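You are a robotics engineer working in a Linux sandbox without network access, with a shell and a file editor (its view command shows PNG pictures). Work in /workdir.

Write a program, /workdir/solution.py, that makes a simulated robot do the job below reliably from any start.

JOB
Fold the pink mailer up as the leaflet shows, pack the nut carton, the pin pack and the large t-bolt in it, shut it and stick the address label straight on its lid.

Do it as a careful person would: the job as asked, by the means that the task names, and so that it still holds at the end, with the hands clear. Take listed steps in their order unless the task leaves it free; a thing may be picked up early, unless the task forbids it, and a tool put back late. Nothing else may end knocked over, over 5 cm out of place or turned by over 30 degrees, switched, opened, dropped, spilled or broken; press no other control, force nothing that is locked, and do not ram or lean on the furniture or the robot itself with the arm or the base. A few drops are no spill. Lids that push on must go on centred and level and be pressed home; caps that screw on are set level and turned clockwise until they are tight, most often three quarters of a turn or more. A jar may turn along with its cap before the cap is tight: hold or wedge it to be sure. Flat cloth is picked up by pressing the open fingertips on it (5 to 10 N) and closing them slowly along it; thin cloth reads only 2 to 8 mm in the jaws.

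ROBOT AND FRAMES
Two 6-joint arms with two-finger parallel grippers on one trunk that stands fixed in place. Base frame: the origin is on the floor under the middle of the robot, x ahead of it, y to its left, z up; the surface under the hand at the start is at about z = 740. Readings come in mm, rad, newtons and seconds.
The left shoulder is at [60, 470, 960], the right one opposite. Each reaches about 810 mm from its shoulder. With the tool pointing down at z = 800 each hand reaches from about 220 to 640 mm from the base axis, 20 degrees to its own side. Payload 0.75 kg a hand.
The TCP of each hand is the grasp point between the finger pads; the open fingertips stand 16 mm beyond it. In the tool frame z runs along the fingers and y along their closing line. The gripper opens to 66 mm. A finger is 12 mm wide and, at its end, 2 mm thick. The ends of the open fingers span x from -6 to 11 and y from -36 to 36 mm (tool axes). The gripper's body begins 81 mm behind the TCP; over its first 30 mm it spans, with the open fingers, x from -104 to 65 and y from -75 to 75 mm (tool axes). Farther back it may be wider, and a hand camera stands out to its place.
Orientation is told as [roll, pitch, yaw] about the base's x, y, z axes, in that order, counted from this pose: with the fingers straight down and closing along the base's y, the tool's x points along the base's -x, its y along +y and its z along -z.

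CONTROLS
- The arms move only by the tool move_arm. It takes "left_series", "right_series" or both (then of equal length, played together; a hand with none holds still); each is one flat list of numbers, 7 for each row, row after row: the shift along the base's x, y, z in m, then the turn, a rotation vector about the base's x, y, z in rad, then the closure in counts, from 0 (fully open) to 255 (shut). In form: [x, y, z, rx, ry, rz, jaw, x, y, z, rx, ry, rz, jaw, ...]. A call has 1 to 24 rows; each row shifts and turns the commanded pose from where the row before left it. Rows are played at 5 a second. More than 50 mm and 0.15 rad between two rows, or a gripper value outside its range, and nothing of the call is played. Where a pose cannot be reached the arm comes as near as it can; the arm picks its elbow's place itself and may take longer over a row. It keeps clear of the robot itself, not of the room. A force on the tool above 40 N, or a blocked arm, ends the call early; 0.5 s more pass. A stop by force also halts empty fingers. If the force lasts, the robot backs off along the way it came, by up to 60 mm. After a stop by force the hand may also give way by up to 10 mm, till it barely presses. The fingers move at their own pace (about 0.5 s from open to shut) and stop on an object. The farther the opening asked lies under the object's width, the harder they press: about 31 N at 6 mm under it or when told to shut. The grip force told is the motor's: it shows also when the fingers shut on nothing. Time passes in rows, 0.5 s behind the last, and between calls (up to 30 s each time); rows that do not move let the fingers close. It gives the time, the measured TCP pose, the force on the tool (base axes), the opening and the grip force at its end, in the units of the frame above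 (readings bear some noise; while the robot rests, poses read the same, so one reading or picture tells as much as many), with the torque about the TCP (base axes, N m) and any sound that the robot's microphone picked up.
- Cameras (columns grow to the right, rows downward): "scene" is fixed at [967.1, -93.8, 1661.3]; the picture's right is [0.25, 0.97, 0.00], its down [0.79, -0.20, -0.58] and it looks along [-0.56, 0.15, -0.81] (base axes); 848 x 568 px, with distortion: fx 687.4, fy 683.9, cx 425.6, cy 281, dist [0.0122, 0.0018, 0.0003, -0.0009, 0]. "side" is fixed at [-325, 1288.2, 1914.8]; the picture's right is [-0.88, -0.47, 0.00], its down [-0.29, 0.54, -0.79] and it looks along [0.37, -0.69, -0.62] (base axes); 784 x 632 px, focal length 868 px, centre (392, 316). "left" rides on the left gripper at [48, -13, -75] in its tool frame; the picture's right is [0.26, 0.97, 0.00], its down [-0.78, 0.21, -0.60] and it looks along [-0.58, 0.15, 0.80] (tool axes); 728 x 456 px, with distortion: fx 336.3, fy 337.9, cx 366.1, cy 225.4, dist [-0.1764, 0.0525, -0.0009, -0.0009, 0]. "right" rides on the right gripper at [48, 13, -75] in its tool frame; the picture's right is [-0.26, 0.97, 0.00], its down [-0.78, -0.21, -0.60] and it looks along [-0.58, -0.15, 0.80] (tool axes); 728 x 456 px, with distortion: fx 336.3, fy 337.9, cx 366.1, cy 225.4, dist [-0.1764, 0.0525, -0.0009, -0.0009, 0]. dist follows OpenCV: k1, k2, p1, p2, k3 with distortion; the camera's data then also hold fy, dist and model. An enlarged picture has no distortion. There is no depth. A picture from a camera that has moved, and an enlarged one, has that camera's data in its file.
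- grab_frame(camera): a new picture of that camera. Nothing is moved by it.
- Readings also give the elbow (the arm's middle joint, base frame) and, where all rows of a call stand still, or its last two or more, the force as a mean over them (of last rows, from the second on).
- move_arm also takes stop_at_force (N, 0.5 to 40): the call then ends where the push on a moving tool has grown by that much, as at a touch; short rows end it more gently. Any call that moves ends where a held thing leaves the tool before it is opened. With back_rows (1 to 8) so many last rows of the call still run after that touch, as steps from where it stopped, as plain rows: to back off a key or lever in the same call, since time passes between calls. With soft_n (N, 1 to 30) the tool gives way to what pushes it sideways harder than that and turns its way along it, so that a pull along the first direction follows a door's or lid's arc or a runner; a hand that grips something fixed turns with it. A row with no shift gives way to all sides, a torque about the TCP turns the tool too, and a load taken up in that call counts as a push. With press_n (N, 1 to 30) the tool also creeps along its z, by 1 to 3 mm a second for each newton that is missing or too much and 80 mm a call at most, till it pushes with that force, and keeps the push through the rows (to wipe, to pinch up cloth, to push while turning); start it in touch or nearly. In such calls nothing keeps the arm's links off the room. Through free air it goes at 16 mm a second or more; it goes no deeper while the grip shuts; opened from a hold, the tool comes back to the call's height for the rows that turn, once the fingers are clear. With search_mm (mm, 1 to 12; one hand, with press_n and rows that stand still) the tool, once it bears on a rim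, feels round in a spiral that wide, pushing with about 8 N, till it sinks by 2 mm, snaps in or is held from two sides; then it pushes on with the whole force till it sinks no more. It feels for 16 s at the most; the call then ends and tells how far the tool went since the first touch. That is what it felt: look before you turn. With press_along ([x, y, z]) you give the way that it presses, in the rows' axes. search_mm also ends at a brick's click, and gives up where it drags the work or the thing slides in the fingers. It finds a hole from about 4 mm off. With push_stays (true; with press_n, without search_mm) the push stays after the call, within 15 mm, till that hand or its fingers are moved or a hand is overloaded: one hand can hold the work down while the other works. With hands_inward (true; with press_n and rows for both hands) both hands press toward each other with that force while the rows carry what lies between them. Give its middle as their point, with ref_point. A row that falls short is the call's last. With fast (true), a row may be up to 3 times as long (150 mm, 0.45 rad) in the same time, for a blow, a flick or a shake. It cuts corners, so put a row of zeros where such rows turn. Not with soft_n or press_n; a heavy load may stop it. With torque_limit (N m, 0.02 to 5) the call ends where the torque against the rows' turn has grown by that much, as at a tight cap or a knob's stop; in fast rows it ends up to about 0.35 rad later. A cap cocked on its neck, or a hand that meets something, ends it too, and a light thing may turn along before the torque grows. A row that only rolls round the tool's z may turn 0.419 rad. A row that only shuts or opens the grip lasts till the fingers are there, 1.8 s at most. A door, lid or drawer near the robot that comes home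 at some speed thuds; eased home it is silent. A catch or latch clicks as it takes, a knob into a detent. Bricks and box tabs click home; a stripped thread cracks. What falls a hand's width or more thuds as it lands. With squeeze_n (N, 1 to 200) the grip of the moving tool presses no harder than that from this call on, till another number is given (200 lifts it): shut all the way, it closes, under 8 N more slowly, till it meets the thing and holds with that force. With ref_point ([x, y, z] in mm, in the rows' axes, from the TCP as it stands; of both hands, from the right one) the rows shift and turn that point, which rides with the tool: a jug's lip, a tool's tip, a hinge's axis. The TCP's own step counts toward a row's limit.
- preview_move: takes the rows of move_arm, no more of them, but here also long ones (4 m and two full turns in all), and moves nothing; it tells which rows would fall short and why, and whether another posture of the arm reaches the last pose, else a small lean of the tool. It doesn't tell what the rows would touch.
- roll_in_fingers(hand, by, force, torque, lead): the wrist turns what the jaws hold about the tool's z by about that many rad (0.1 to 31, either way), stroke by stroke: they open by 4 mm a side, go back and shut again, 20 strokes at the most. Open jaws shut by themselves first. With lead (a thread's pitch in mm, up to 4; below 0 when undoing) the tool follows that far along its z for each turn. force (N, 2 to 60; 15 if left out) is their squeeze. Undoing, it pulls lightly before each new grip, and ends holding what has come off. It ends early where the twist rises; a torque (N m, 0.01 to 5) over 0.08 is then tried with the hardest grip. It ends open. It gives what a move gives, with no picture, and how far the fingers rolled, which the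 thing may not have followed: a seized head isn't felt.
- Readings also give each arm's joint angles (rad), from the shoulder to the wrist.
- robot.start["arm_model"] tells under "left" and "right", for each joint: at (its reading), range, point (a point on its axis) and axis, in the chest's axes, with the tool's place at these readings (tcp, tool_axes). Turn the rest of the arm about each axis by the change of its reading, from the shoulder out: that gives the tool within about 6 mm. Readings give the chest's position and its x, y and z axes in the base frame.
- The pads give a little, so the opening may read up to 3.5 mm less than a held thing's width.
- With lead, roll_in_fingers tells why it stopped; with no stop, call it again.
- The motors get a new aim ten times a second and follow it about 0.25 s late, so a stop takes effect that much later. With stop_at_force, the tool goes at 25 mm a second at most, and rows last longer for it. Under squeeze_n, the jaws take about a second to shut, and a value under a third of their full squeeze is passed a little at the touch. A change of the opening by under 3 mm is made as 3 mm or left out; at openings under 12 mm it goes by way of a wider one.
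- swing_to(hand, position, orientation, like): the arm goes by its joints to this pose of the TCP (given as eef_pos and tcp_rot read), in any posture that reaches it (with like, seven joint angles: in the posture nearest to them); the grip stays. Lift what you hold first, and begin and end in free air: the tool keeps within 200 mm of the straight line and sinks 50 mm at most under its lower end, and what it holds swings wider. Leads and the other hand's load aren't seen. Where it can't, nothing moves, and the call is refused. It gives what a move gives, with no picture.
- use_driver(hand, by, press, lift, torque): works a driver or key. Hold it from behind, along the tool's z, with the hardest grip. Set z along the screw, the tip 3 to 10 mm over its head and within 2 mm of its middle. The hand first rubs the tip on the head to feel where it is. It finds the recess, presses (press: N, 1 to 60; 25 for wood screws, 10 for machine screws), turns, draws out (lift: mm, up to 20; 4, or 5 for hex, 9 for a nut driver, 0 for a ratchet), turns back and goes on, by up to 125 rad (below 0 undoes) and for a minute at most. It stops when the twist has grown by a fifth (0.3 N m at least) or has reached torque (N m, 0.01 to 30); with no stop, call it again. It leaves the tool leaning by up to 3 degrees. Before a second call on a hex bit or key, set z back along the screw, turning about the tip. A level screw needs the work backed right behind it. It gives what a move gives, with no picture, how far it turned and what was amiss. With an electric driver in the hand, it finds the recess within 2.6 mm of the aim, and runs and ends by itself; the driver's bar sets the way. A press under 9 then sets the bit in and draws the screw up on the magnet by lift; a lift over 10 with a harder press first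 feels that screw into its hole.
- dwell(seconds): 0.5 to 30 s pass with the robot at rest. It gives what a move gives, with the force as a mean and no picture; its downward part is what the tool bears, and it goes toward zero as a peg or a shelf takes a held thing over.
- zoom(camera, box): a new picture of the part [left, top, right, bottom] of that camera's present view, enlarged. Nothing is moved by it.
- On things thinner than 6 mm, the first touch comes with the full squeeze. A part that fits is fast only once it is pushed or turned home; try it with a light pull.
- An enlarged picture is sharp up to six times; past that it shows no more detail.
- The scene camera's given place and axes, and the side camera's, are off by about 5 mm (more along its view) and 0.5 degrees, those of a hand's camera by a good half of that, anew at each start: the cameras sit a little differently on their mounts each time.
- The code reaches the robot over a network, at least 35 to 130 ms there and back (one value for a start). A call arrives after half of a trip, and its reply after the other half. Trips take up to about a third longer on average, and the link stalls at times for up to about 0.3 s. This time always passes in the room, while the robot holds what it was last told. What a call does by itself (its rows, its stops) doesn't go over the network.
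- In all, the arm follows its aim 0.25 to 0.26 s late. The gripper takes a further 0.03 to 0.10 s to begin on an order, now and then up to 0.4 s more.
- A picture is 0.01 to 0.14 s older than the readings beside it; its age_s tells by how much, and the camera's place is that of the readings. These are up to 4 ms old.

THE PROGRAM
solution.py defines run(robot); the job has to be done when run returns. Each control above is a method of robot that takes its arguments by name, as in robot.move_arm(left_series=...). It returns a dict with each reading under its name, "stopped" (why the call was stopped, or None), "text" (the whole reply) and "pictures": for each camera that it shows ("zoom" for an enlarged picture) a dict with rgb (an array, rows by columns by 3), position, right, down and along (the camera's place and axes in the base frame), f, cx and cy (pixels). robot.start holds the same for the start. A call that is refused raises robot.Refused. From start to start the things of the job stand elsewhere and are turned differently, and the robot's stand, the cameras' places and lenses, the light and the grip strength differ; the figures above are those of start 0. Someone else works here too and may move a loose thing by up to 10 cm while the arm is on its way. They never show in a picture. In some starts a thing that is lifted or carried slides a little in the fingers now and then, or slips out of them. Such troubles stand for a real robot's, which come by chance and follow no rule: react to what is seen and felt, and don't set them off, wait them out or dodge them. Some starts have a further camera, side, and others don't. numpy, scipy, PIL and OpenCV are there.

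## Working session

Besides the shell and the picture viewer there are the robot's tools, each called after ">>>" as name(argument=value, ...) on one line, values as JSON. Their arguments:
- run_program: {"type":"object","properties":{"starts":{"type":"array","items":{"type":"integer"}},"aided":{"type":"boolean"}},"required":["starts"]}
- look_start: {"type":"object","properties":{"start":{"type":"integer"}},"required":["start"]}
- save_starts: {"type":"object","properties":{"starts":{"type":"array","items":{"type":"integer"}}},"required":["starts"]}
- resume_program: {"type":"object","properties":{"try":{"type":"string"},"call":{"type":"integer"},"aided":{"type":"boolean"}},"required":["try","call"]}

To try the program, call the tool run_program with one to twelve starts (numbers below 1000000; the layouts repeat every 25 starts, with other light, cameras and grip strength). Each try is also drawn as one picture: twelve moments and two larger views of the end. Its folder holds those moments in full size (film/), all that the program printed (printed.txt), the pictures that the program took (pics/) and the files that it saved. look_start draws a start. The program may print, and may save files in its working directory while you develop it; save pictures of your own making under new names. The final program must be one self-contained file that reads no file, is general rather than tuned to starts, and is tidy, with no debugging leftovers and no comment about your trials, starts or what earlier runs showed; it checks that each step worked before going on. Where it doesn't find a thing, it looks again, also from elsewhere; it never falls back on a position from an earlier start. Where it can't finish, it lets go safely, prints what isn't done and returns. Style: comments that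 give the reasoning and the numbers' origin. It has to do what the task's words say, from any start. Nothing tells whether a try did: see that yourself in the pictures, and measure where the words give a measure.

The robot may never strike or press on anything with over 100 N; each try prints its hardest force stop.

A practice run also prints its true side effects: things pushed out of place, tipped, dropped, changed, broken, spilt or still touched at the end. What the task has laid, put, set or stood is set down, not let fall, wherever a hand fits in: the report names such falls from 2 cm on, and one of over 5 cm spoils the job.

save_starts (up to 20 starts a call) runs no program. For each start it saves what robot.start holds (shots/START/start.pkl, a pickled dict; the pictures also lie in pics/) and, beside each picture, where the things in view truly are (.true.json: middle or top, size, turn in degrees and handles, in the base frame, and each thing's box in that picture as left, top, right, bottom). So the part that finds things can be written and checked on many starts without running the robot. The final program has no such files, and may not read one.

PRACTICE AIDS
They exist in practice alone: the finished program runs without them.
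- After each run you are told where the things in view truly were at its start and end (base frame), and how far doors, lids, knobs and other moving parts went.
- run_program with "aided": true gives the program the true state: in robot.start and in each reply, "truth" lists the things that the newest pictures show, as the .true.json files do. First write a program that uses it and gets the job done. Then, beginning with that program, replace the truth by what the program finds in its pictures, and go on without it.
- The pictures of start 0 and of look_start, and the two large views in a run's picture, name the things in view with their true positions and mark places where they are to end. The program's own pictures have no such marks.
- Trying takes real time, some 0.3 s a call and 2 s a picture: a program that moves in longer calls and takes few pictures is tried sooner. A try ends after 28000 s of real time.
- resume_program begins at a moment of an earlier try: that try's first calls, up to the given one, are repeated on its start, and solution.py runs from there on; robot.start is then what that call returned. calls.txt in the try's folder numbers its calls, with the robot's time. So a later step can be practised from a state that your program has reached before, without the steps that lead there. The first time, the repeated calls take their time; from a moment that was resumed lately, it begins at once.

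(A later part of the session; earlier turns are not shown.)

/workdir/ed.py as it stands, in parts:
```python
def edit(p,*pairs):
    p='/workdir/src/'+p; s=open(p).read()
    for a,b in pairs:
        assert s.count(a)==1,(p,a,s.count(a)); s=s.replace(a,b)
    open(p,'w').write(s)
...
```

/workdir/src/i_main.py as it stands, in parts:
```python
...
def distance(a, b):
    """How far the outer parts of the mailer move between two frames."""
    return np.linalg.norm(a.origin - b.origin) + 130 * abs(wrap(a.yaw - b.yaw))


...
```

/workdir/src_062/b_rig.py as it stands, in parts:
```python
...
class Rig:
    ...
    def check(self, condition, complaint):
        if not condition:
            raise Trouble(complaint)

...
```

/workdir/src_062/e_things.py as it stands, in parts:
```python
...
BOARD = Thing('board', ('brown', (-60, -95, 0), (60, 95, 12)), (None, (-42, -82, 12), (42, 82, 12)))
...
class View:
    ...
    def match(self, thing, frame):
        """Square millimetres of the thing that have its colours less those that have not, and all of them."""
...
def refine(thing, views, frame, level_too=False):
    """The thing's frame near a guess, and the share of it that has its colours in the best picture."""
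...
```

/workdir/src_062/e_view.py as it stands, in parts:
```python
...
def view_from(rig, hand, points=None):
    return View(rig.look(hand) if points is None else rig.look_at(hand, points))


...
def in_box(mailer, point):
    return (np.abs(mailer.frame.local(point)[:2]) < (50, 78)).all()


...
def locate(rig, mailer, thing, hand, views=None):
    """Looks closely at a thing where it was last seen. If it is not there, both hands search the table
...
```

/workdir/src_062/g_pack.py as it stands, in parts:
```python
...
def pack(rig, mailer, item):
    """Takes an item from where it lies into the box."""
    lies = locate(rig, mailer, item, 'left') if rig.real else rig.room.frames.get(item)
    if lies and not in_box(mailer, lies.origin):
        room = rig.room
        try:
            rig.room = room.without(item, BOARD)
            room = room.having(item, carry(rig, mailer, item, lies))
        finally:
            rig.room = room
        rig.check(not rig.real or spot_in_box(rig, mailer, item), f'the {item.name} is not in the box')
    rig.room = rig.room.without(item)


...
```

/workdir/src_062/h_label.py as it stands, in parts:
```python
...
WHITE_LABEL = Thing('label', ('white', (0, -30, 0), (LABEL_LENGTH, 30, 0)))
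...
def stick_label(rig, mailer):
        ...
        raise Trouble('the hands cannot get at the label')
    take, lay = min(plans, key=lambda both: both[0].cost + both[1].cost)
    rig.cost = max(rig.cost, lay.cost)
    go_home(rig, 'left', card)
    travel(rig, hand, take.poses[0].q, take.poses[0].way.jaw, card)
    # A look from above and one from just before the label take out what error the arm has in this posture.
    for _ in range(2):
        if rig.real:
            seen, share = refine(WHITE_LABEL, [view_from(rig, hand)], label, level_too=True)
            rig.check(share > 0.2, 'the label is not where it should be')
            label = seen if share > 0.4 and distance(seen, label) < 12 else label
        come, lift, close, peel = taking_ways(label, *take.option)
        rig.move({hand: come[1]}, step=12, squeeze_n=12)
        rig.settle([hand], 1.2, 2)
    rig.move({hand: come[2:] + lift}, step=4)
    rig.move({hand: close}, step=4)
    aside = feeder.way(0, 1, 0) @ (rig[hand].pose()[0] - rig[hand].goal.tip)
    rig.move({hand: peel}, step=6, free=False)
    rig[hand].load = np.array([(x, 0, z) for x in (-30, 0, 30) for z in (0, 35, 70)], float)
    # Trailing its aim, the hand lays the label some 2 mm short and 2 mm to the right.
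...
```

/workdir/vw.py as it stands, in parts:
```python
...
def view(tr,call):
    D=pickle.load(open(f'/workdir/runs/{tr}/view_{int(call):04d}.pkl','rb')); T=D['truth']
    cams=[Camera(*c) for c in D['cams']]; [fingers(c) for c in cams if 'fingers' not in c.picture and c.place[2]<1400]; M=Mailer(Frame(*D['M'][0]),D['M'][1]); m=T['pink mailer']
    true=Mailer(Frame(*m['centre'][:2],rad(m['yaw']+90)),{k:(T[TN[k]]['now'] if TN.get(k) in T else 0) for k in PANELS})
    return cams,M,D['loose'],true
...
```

View /workdir/v/a.png

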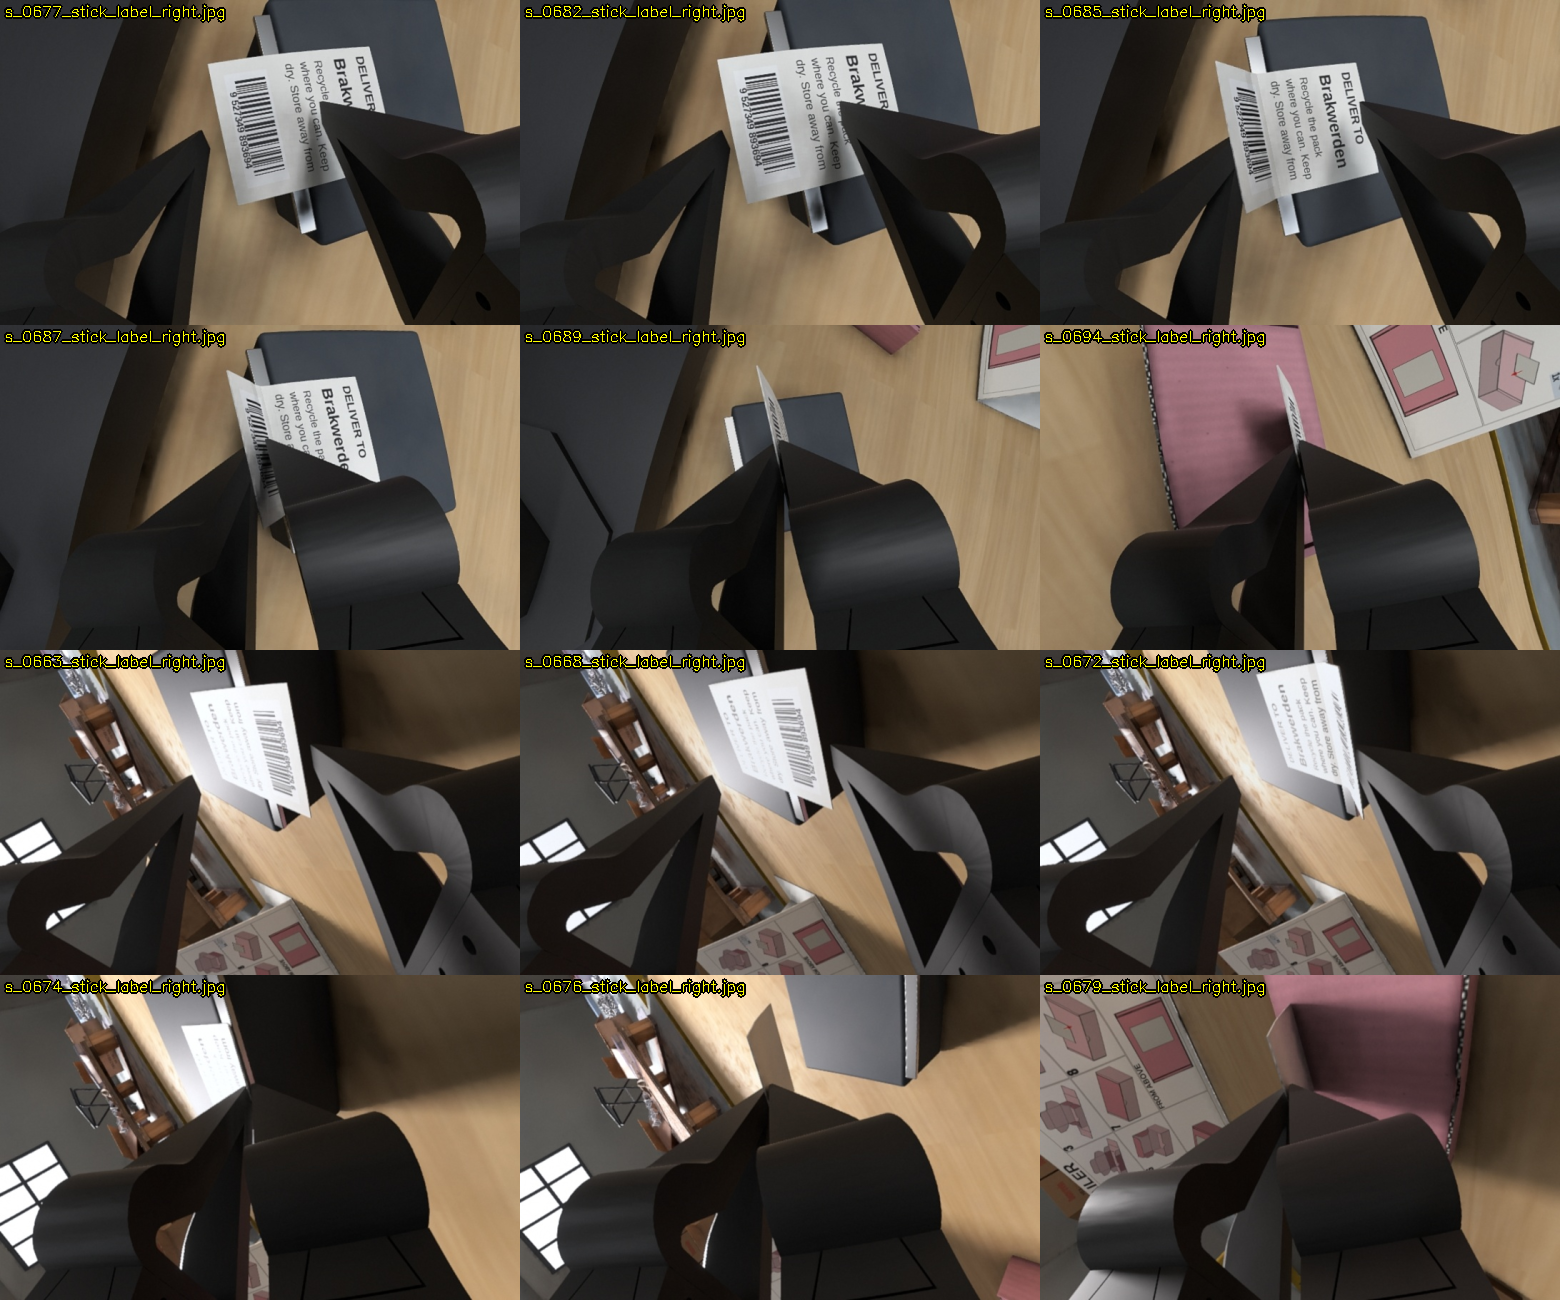

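```bash
cd /workdir; python - <<'E'
from ed import *
edit('h_label.py',('''            seen, share = refine(WHITE_LABEL, [view_from(rig, hand)], label, level_too=True)
            rig.check(share > 0.2, 'the label is not where it should be')
            label = seen if share > 0.4 and distance(seen, label) < 12 else label
''','''            view = view_from(rig, hand)
            rig.check(view.match(WHITE_LABEL, label)[0] > 0, 'the label is not where it should be')
            # Glare on the feeder can pass for label, so only a correction of the arm's size is believed.
            seen = refine(WHITE_LABEL, [view], label, level_too=True)[0]
            label = seen if distance(seen, label) < 7 else label
'''))
edit('g_pack.py',('''    lies = locate(rig, mailer, item, 'left') if rig.real else rig.room.frames.get(item)
    if lies and not in_box(mailer, lies.origin):
''','''    lies = lay = rig.room.frames.get(item)
    if rig.real:
        lies = locate(rig, mailer, item, 'left')
        # The board may have been moved with the item, and whether the item lies on it tells its height.
        if lay and np.linalg.norm(lies.origin - lay.origin) > 20 and not in_box(mailer, lies.origin):
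            locate(rig, mailer, BOARD, 'left')
            lies = locate(rig, mailer, item, 'left')
    if lies and not in_box(mailer, lies.origin):
'''))
E
sed -n 1,26p src/c_flat.py; cat src/d_see.py; sed -n 284,322p src/f_fold.py; grep -n "def edit" -A6 ed.py
```

```text
# ---------------------------------------------------------------------------------------------
# The flat blank, and calibration of the arms on it.
# ---------------------------------------------------------------------------------------------
CARD = 1.6
CUT_EDGES = [
    [(-111.8, 10.5), (-111.8, 83.5)], [(-110, 83.7), (-108.8, 107), (-94.5, 132.7), (-60, 132.7)],
    [(-54.7, 128), (-54.7, 144)], [(-51.5, 144.5), (-48.3, 204.8), (-38, 204.8)], [(-18, 204.8), (18, 204.8)],
    [(38, 204.8), (48.3, 204.8), (51.5, 144.5)], [(54.7, 144), (54.7, 128)],
    [(60, 132.7), (94.5, 132.7), (108.8, 107), (110, 83.7)],
    [(113.5, 80), (116.5, 92), (124, 103.5), (134, 113), (145, 120.5), (157, 127.3), (193.7, 127.3), (211, 79)],
    [(216.5, 73.5), (246.5, 73.5), (255, 71.8), (262, 67), (266.8, 60), (268.5, 51.5), (268.5, 0)]]


def edge_points(lines, step=3.0):
    points, normals = [], []
    for line in lines:
        for a, b in zip(np.array(line, float), np.array(line[1:], float)):
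            length = np.linalg.norm(b - a)
            t = (b - a) / length
            for s in np.linspace(2, length - 2, max(2, int(length / step))):
                points.append(np.r_[a + t * s, 0])
                normals.append(vec(-t[1], t[0], 0))
    mirror = vec(1, -1, 1)
    return np.vstack([points, points * mirror]), np.vstack([normals, normals * mirror])



# ---------------------------------------------------------------------------------------------
# Seeing the mailer: its model is moved and bent till it covers the pink of the pictures and its
# edges lie on theirs.
# ---------------------------------------------------------------------------------------------
def colours(rgb, blur):
    """Logarithms of brightness, of magenta against green and of blue against red. Shade shifts only
    the first. In any light the second is about 0.37 on the card and 0 or less on all else."""
    r, g, b = np.log(cv2.GaussianBlur(rgb.astype(np.float32), (0, 0), blur) + 6).transpose(2, 0, 1)
    return np.dstack([(r + g + b) / 3, r + b - 2 * g, b - r])


def panel_map():
    """The number of the panel at each millimetre of the blank, counted from u = -130 and v = -220."""
    numbers = np.full((440, 420), -1, np.int16)
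    for i, panel in enumerate(PANELS.values()):
        cv2.fillPoly(numbers, [np.round(np.add(panel[3], (130, 220))).astype(np.int32)], i)
    return numbers


def panel_edges(step=4.0):
    """Short pieces of all the panels' outlines: panel number, middle, and half the piece as a vector."""
    pieces = []
    for i, panel in enumerate(PANELS.values()):
        ends = along_lines(panel[3], step)
        half = (np.roll(ends, -1, 0) - ends) / 2
        # The pieces lie on the two faces of the card by turns.
        face = CARD * (np.arange(len(ends)) % 2)
        pieces.append(np.column_stack([np.full(len(ends), i), ends + half, face, half, 0 * face]))
    pieces = np.vstack(pieces)
    return pieces[:, 0].astype(int), pieces[:, 1:4], pieces[:, 4:]


PANEL_MAP = panel_map()
EDGE_PANEL, EDGE_MIDDLE, EDGE_HALF = panel_edges()
CORNERS = [flat(panel[3]) for panel in PANELS.values()]


class Sight:
    """A picture prepared for comparing with the model of the mailer. Scores are in mm of edge."""

    def __init__(self, camera, near):
        self.camera = camera = camera.plain()
        self.scale = camera.focal[0] / np.linalg.norm(near - camera.place)
        light, magenta, blue = colours(camera.rgb, 1.2).transpose(2, 0, 1)
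        pink = np.clip((magenta - 0.19) / 0.08, -1, 1)
        # Where red is overexposed, only blue against green tells the card (0.05) from wood (-0.28), and less surely.
        pink = np.where(camera.rgb[..., 0] > 248, np.maximum(pink, np.clip(((magenta + blue) / 2 + 0.08) / 0.08, -1, 0.5)), pink)
        # The robot is black, and what it hides counts neither way.
        self.free = camera.unhidden().astype(np.float32)
        self.pink = (pink * np.clip((light - 3.3) / 0.9, 0.15, 1) * self.free)[::2, ::2].copy()
        self.slopes = {}

    def excuse(self, points):
        """What is not pink within the hull of the points no longer counts."""
        within = cv2.fillConvexPoly(np.zeros(self.pink.shape, np.uint8), convex(self.camera.project(points) / 2), 1, shift=4)
        self.pink[(within > 0) & (self.pink < 0)] = 0

    def silhouette(self, mailer):
        mask = np.zeros(self.pink.shape, np.uint8)
        corners = self.camera.project(np.vstack([mailer.point(*each) for each in zip(PANELS, CORNERS)]))
        corners = np.round(8 * corners.clip(-3000, 3000)).astype(np.int32)
        for polygon in np.split(corners, np.cumsum([len(c) for c in CORNERS])[:-1]):
            cv2.fillPoly(mask, [polygon], 1, shift=4)
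        return mask

    def overlap(self, mailer):
        """4 square millimetres of pink under the model weigh as much as 1 mm of edge."""
        mask = self.silhouette(mailer)
        return cv2.mean(self.pink, mask)[0] * cv2.countNonZero(mask) / self.scale ** 2

    def share(self, mailer):
        """Of what the model covers and the robot does not hide: 1 if all is pink, -1 if nothing is."""
        under = self.pink[self.silhouette(mailer) > 0]
        return under.sum() / (np.abs(under).sum() + 2000 * self.scale ** 2 / 4 * 0.1)

    def edges(self, mailer, blur):
        """For each piece of edge that is in sight: its length, how sharp an edge lies there (0 to 1), and
        its place and direction in the picture."""
        if blur not in self.slopes:
            c = colours(self.camera.rgb, max(blur * self.scale, 0.7)) * np.float32((1, 1.5, 0.7))
            self.slopes[blur] = [cv2.Sobel(c, -1, *d) * np.float32(max(blur * self.scale, 1) / 8) for d in ((1, 0), (0, 1))]
        axes, origin = map(np.array, zip(*map(mailer.placing, PANELS)))
        middle = origin[EDGE_PANEL] + np.einsum('nij,nj->ni', axes[EDGE_PANEL], EDGE_MIDDLE)
        half = np.einsum('nij,nj->ni', axes[EDGE_PANEL], EDGE_HALF)
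        eye = np.einsum('pi,pij->pj', self.camera.place - origin, axes)[:, None]
        rays = (middle - self.camera.place) @ axes
        reach = (CARD / 2 - eye[..., 2]) / (rays[..., 2] + 1e-9)
        u, v = ((eye[..., k] + reach * rays[..., k] + shift).clip(0, 419).astype(int) for k, shift in ((0, 130.5), (1, 220.5)))
        hidden = ((PANEL_MAP[v, u] == np.arange(len(PANELS))[:, None]) & (reach < 0.9995)).any(0)
        pixels = self.camera.project(middle)
        along = self.camera.project(middle + half) - pixels
        length = np.linalg.norm(along, axis=1) + 1e-6
        c, s = (along / length[:, None]).T[..., None]
        dx, dy = (sample(slope, pixels[None])[0] for slope in self.slopes[blur])
        across, lengthwise = (((dy * c - dx * s) ** 2).sum(1), ((dx * c + dy * s) ** 2).sum(1))
        sharp = np.sqrt(across) / (np.sqrt(across) + 3 * np.sqrt(lengthwise) + 0.08)
        shown = ~hidden & ~np.isnan(sharp) & (sample(self.free, pixels[None])[0] > 0)
        return 2 * length[shown] / self.scale, sharp[shown], np.hstack([pixels / self.scale, 3 * (c * c - s * s), 6 * c * s])[shown]

    def score(self, mailer, blur, once=False):
        """With `once`, pieces that fall on one another share their edge. Else a panel would gain by
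        hiding edge-on behind another."""
        length, sharp, places = self.edges(mailer, blur)
        if once:
            length = length / ((1 - cdist(places, places) / 4).clip(0) @ length / 4).clip(1)
        return 0.25 * self.overlap(mailer) + length @ (sharp - 0.15)


def moved(mailer, x):
    """The mailer shifted by x[0] and x[1] and turned by x[2], which is in mm at a radius of 100 mm."""
    return Mailer(Frame(*(mailer.frame.origin[:2] + x[:2]), mailer.frame.yaw + x[2] / 100), mailer.angles)


def climb(score, count, step, fine):
    """Where a score of `count` numbers is highest, from zeros on."""
    simplex = step * np.vstack([np.zeros(count), np.eye(count)])
    return minimize(lambda x: -score(x), simplex[0], method='Nelder-Mead',
                    options=dict(initial_simplex=simplex, xatol=fine, fatol=np.inf, maxfev=40 * count)).x


def fit_mailer(cameras, mailer, loose, lost=False):
    """The mailer as the pictures show it. `loose` gives the range of each angle that is not known."""
    sights = [Sight(camera, mailer.frame(0, 0, 40)) for camera in cameras]
    # The box may hold the items or bear the label.
    for sight in sights if mailer.is_boxed() else ():
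        sight.excuse(mailer.frame(block_rims((-45, -66, 2), (45, 66, 59), 200)))

    def score(m, blur=1.6, once=True):
        # A panel that is hidden is taken to be where it is expected.
        return sum(sight.score(m, blur, once) for sight in sights) - 0.08 * sum(abs(m.angles[k] - mailer.angles[k]) for k in loose)

    def scan(m):
        for name, (low, high) in loose.items():
            m = max((m.bent({name: a}) for a in np.arange(low, high + 0.1, 3)), key=score)
        return m

    def cover(m, step):
        return moved(m, climb(lambda x: sum(sight.overlap(moved(m, x)) for sight in sights), 3, step, 1.5))

    def polish(m, blur):
        def varied(x):
            return moved(m, x).bent({name: np.clip(m.angles[name] + by, *loose[name]) for name, by in zip(loose, x[3:])})
        return varied(climb(lambda x: score(varied(x), blur, False), 3 + len(loose), 1.5 * blur, 0.3))

    # Either it is about where it was, or it has been shifted.
    starts = [mailer] + [moved(mailer, vec(0, 0, by)) for by in (-45, 45) if lost]
    guesses = [scan(mailer)] + [scan(cover(scan(cover(m, 20)), 4)) for m in starts]
    return polish(max((polish(m, 1.6) for m in guesses), key=score), 0.8), sights


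def rough_blank(cameras):
    """The flat blank, wherever it lies before the robot, and the share of it that is seen pink."""
    sights = [Sight(camera, vec(350, 0, TABLE)) for camera in cameras]

    def overlap(m):
        return sum(sight.overlap(m) for sight in sights)

    guesses = [Mailer(Frame(330, y, yaw)) for y in (-180, 0, 180) for yaw in (-1.2, -0.6, 0, 0.6, 1.2)]
    blank = max((moved(m, climb(lambda x: overlap(moved(m, x)), 3, 30, 3)) for m in guesses), key=overlap)
    return blank.frame, max(sight.share(blank) for sight in sights)
    pinches the ear against the wall's inside."""
    s, name = SIDE[hand], hand + ' front ear'
    mailer = mailer.bent({'front': 82})

    def place(inward, beyond):
        return mailer.point('front', (-53.5 - 31, s * (83.7 + beyond), CARD / 2 + inward))

    behind = 40 * np.sin(rad(min(mailer.angles[name], 0))) - 23
    pairs = [((behind, 30), (-22, -32)), ((0, 30), (-20, -28)), ((18, 22), (-16, -26)), ((28, 6), (-12, -26)),
             ((27, -11), (-7, -26)), ((17, -23), (-3, -26)), ((8, -26), (-1, -26))]

    def ways(option):
        lean, flip = option
        level = [pair_way(place(*a), place(*b), 0, flip) for a, b in pairs]
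        return [Way(w.tip, turn(cross(UP, lean * mailer.frame.way(0, s, 0))) @ w.axes, w.jaw) for w in level]

    def stroke(option):
        way = ways(option)
        return [backed_off(way[0], 45), *way[::2], backed_off(way[-1], 45)]

    hold = Pinch(mailer.bent({'front': 80}), 'front', [(-101, -v * s) for v in (44, 54)], 24)
    options = [(lean + 4 * lean ** 2, (lean, flip)) for lean in (0, 0.1, 0.2, 0.3, 0.4) for flip in (1, -1)]
    way = ways(with_holder(rig, [hand], mailer, name, options, stroke, hold, (0, 90))[1])
    rig.move({hand: way[0]}, step=15, squeeze_n=20)
    rig.move({hand: way[1:] + [Way(jaw=SHUT)] * 5}, step=14, free=False)
    rig.move({hand: way[-1:1:-1]}, step=16, free=False)
    rig.move({hand: backed_off(way[2], 45)})
    hold.release(rig, other_hand(hand))


def ear_way(mailer, hand, angle, lean, flip, jaw=SHUT):
    """The waypoint for a grip on a back ear with the back wall at an angle; lean is toward the front."""
    name = hand + ' back ear'
    point = mailer.bent({'back': angle}).point(name, flat((53.5 + 40, SIDE[hand] * (83.7 + 22))))
    return Way(point, axes_across(mailer.frame.way(0, 1, 0), rad(lean), flip), jaw)


def raise_back(rig, hand, mailer, keep=False):
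    """Takes the back wall up by its ear, till it stays half up or, with `keep`, till the hand holds it
1:def edit(p,*pairs):
2-    p='/workdir/src/'+p; s=open(p).read()
3-    for a,b in pairs:
4-        assert s.count(a)==1,(p,a,s.count(a)); s=s.replace(a,b)
5-    open(p,'w').write(s)
6-def between(p,a,b,new):
7-    """replace from a up to (not including) b; b None = to the end"""
```

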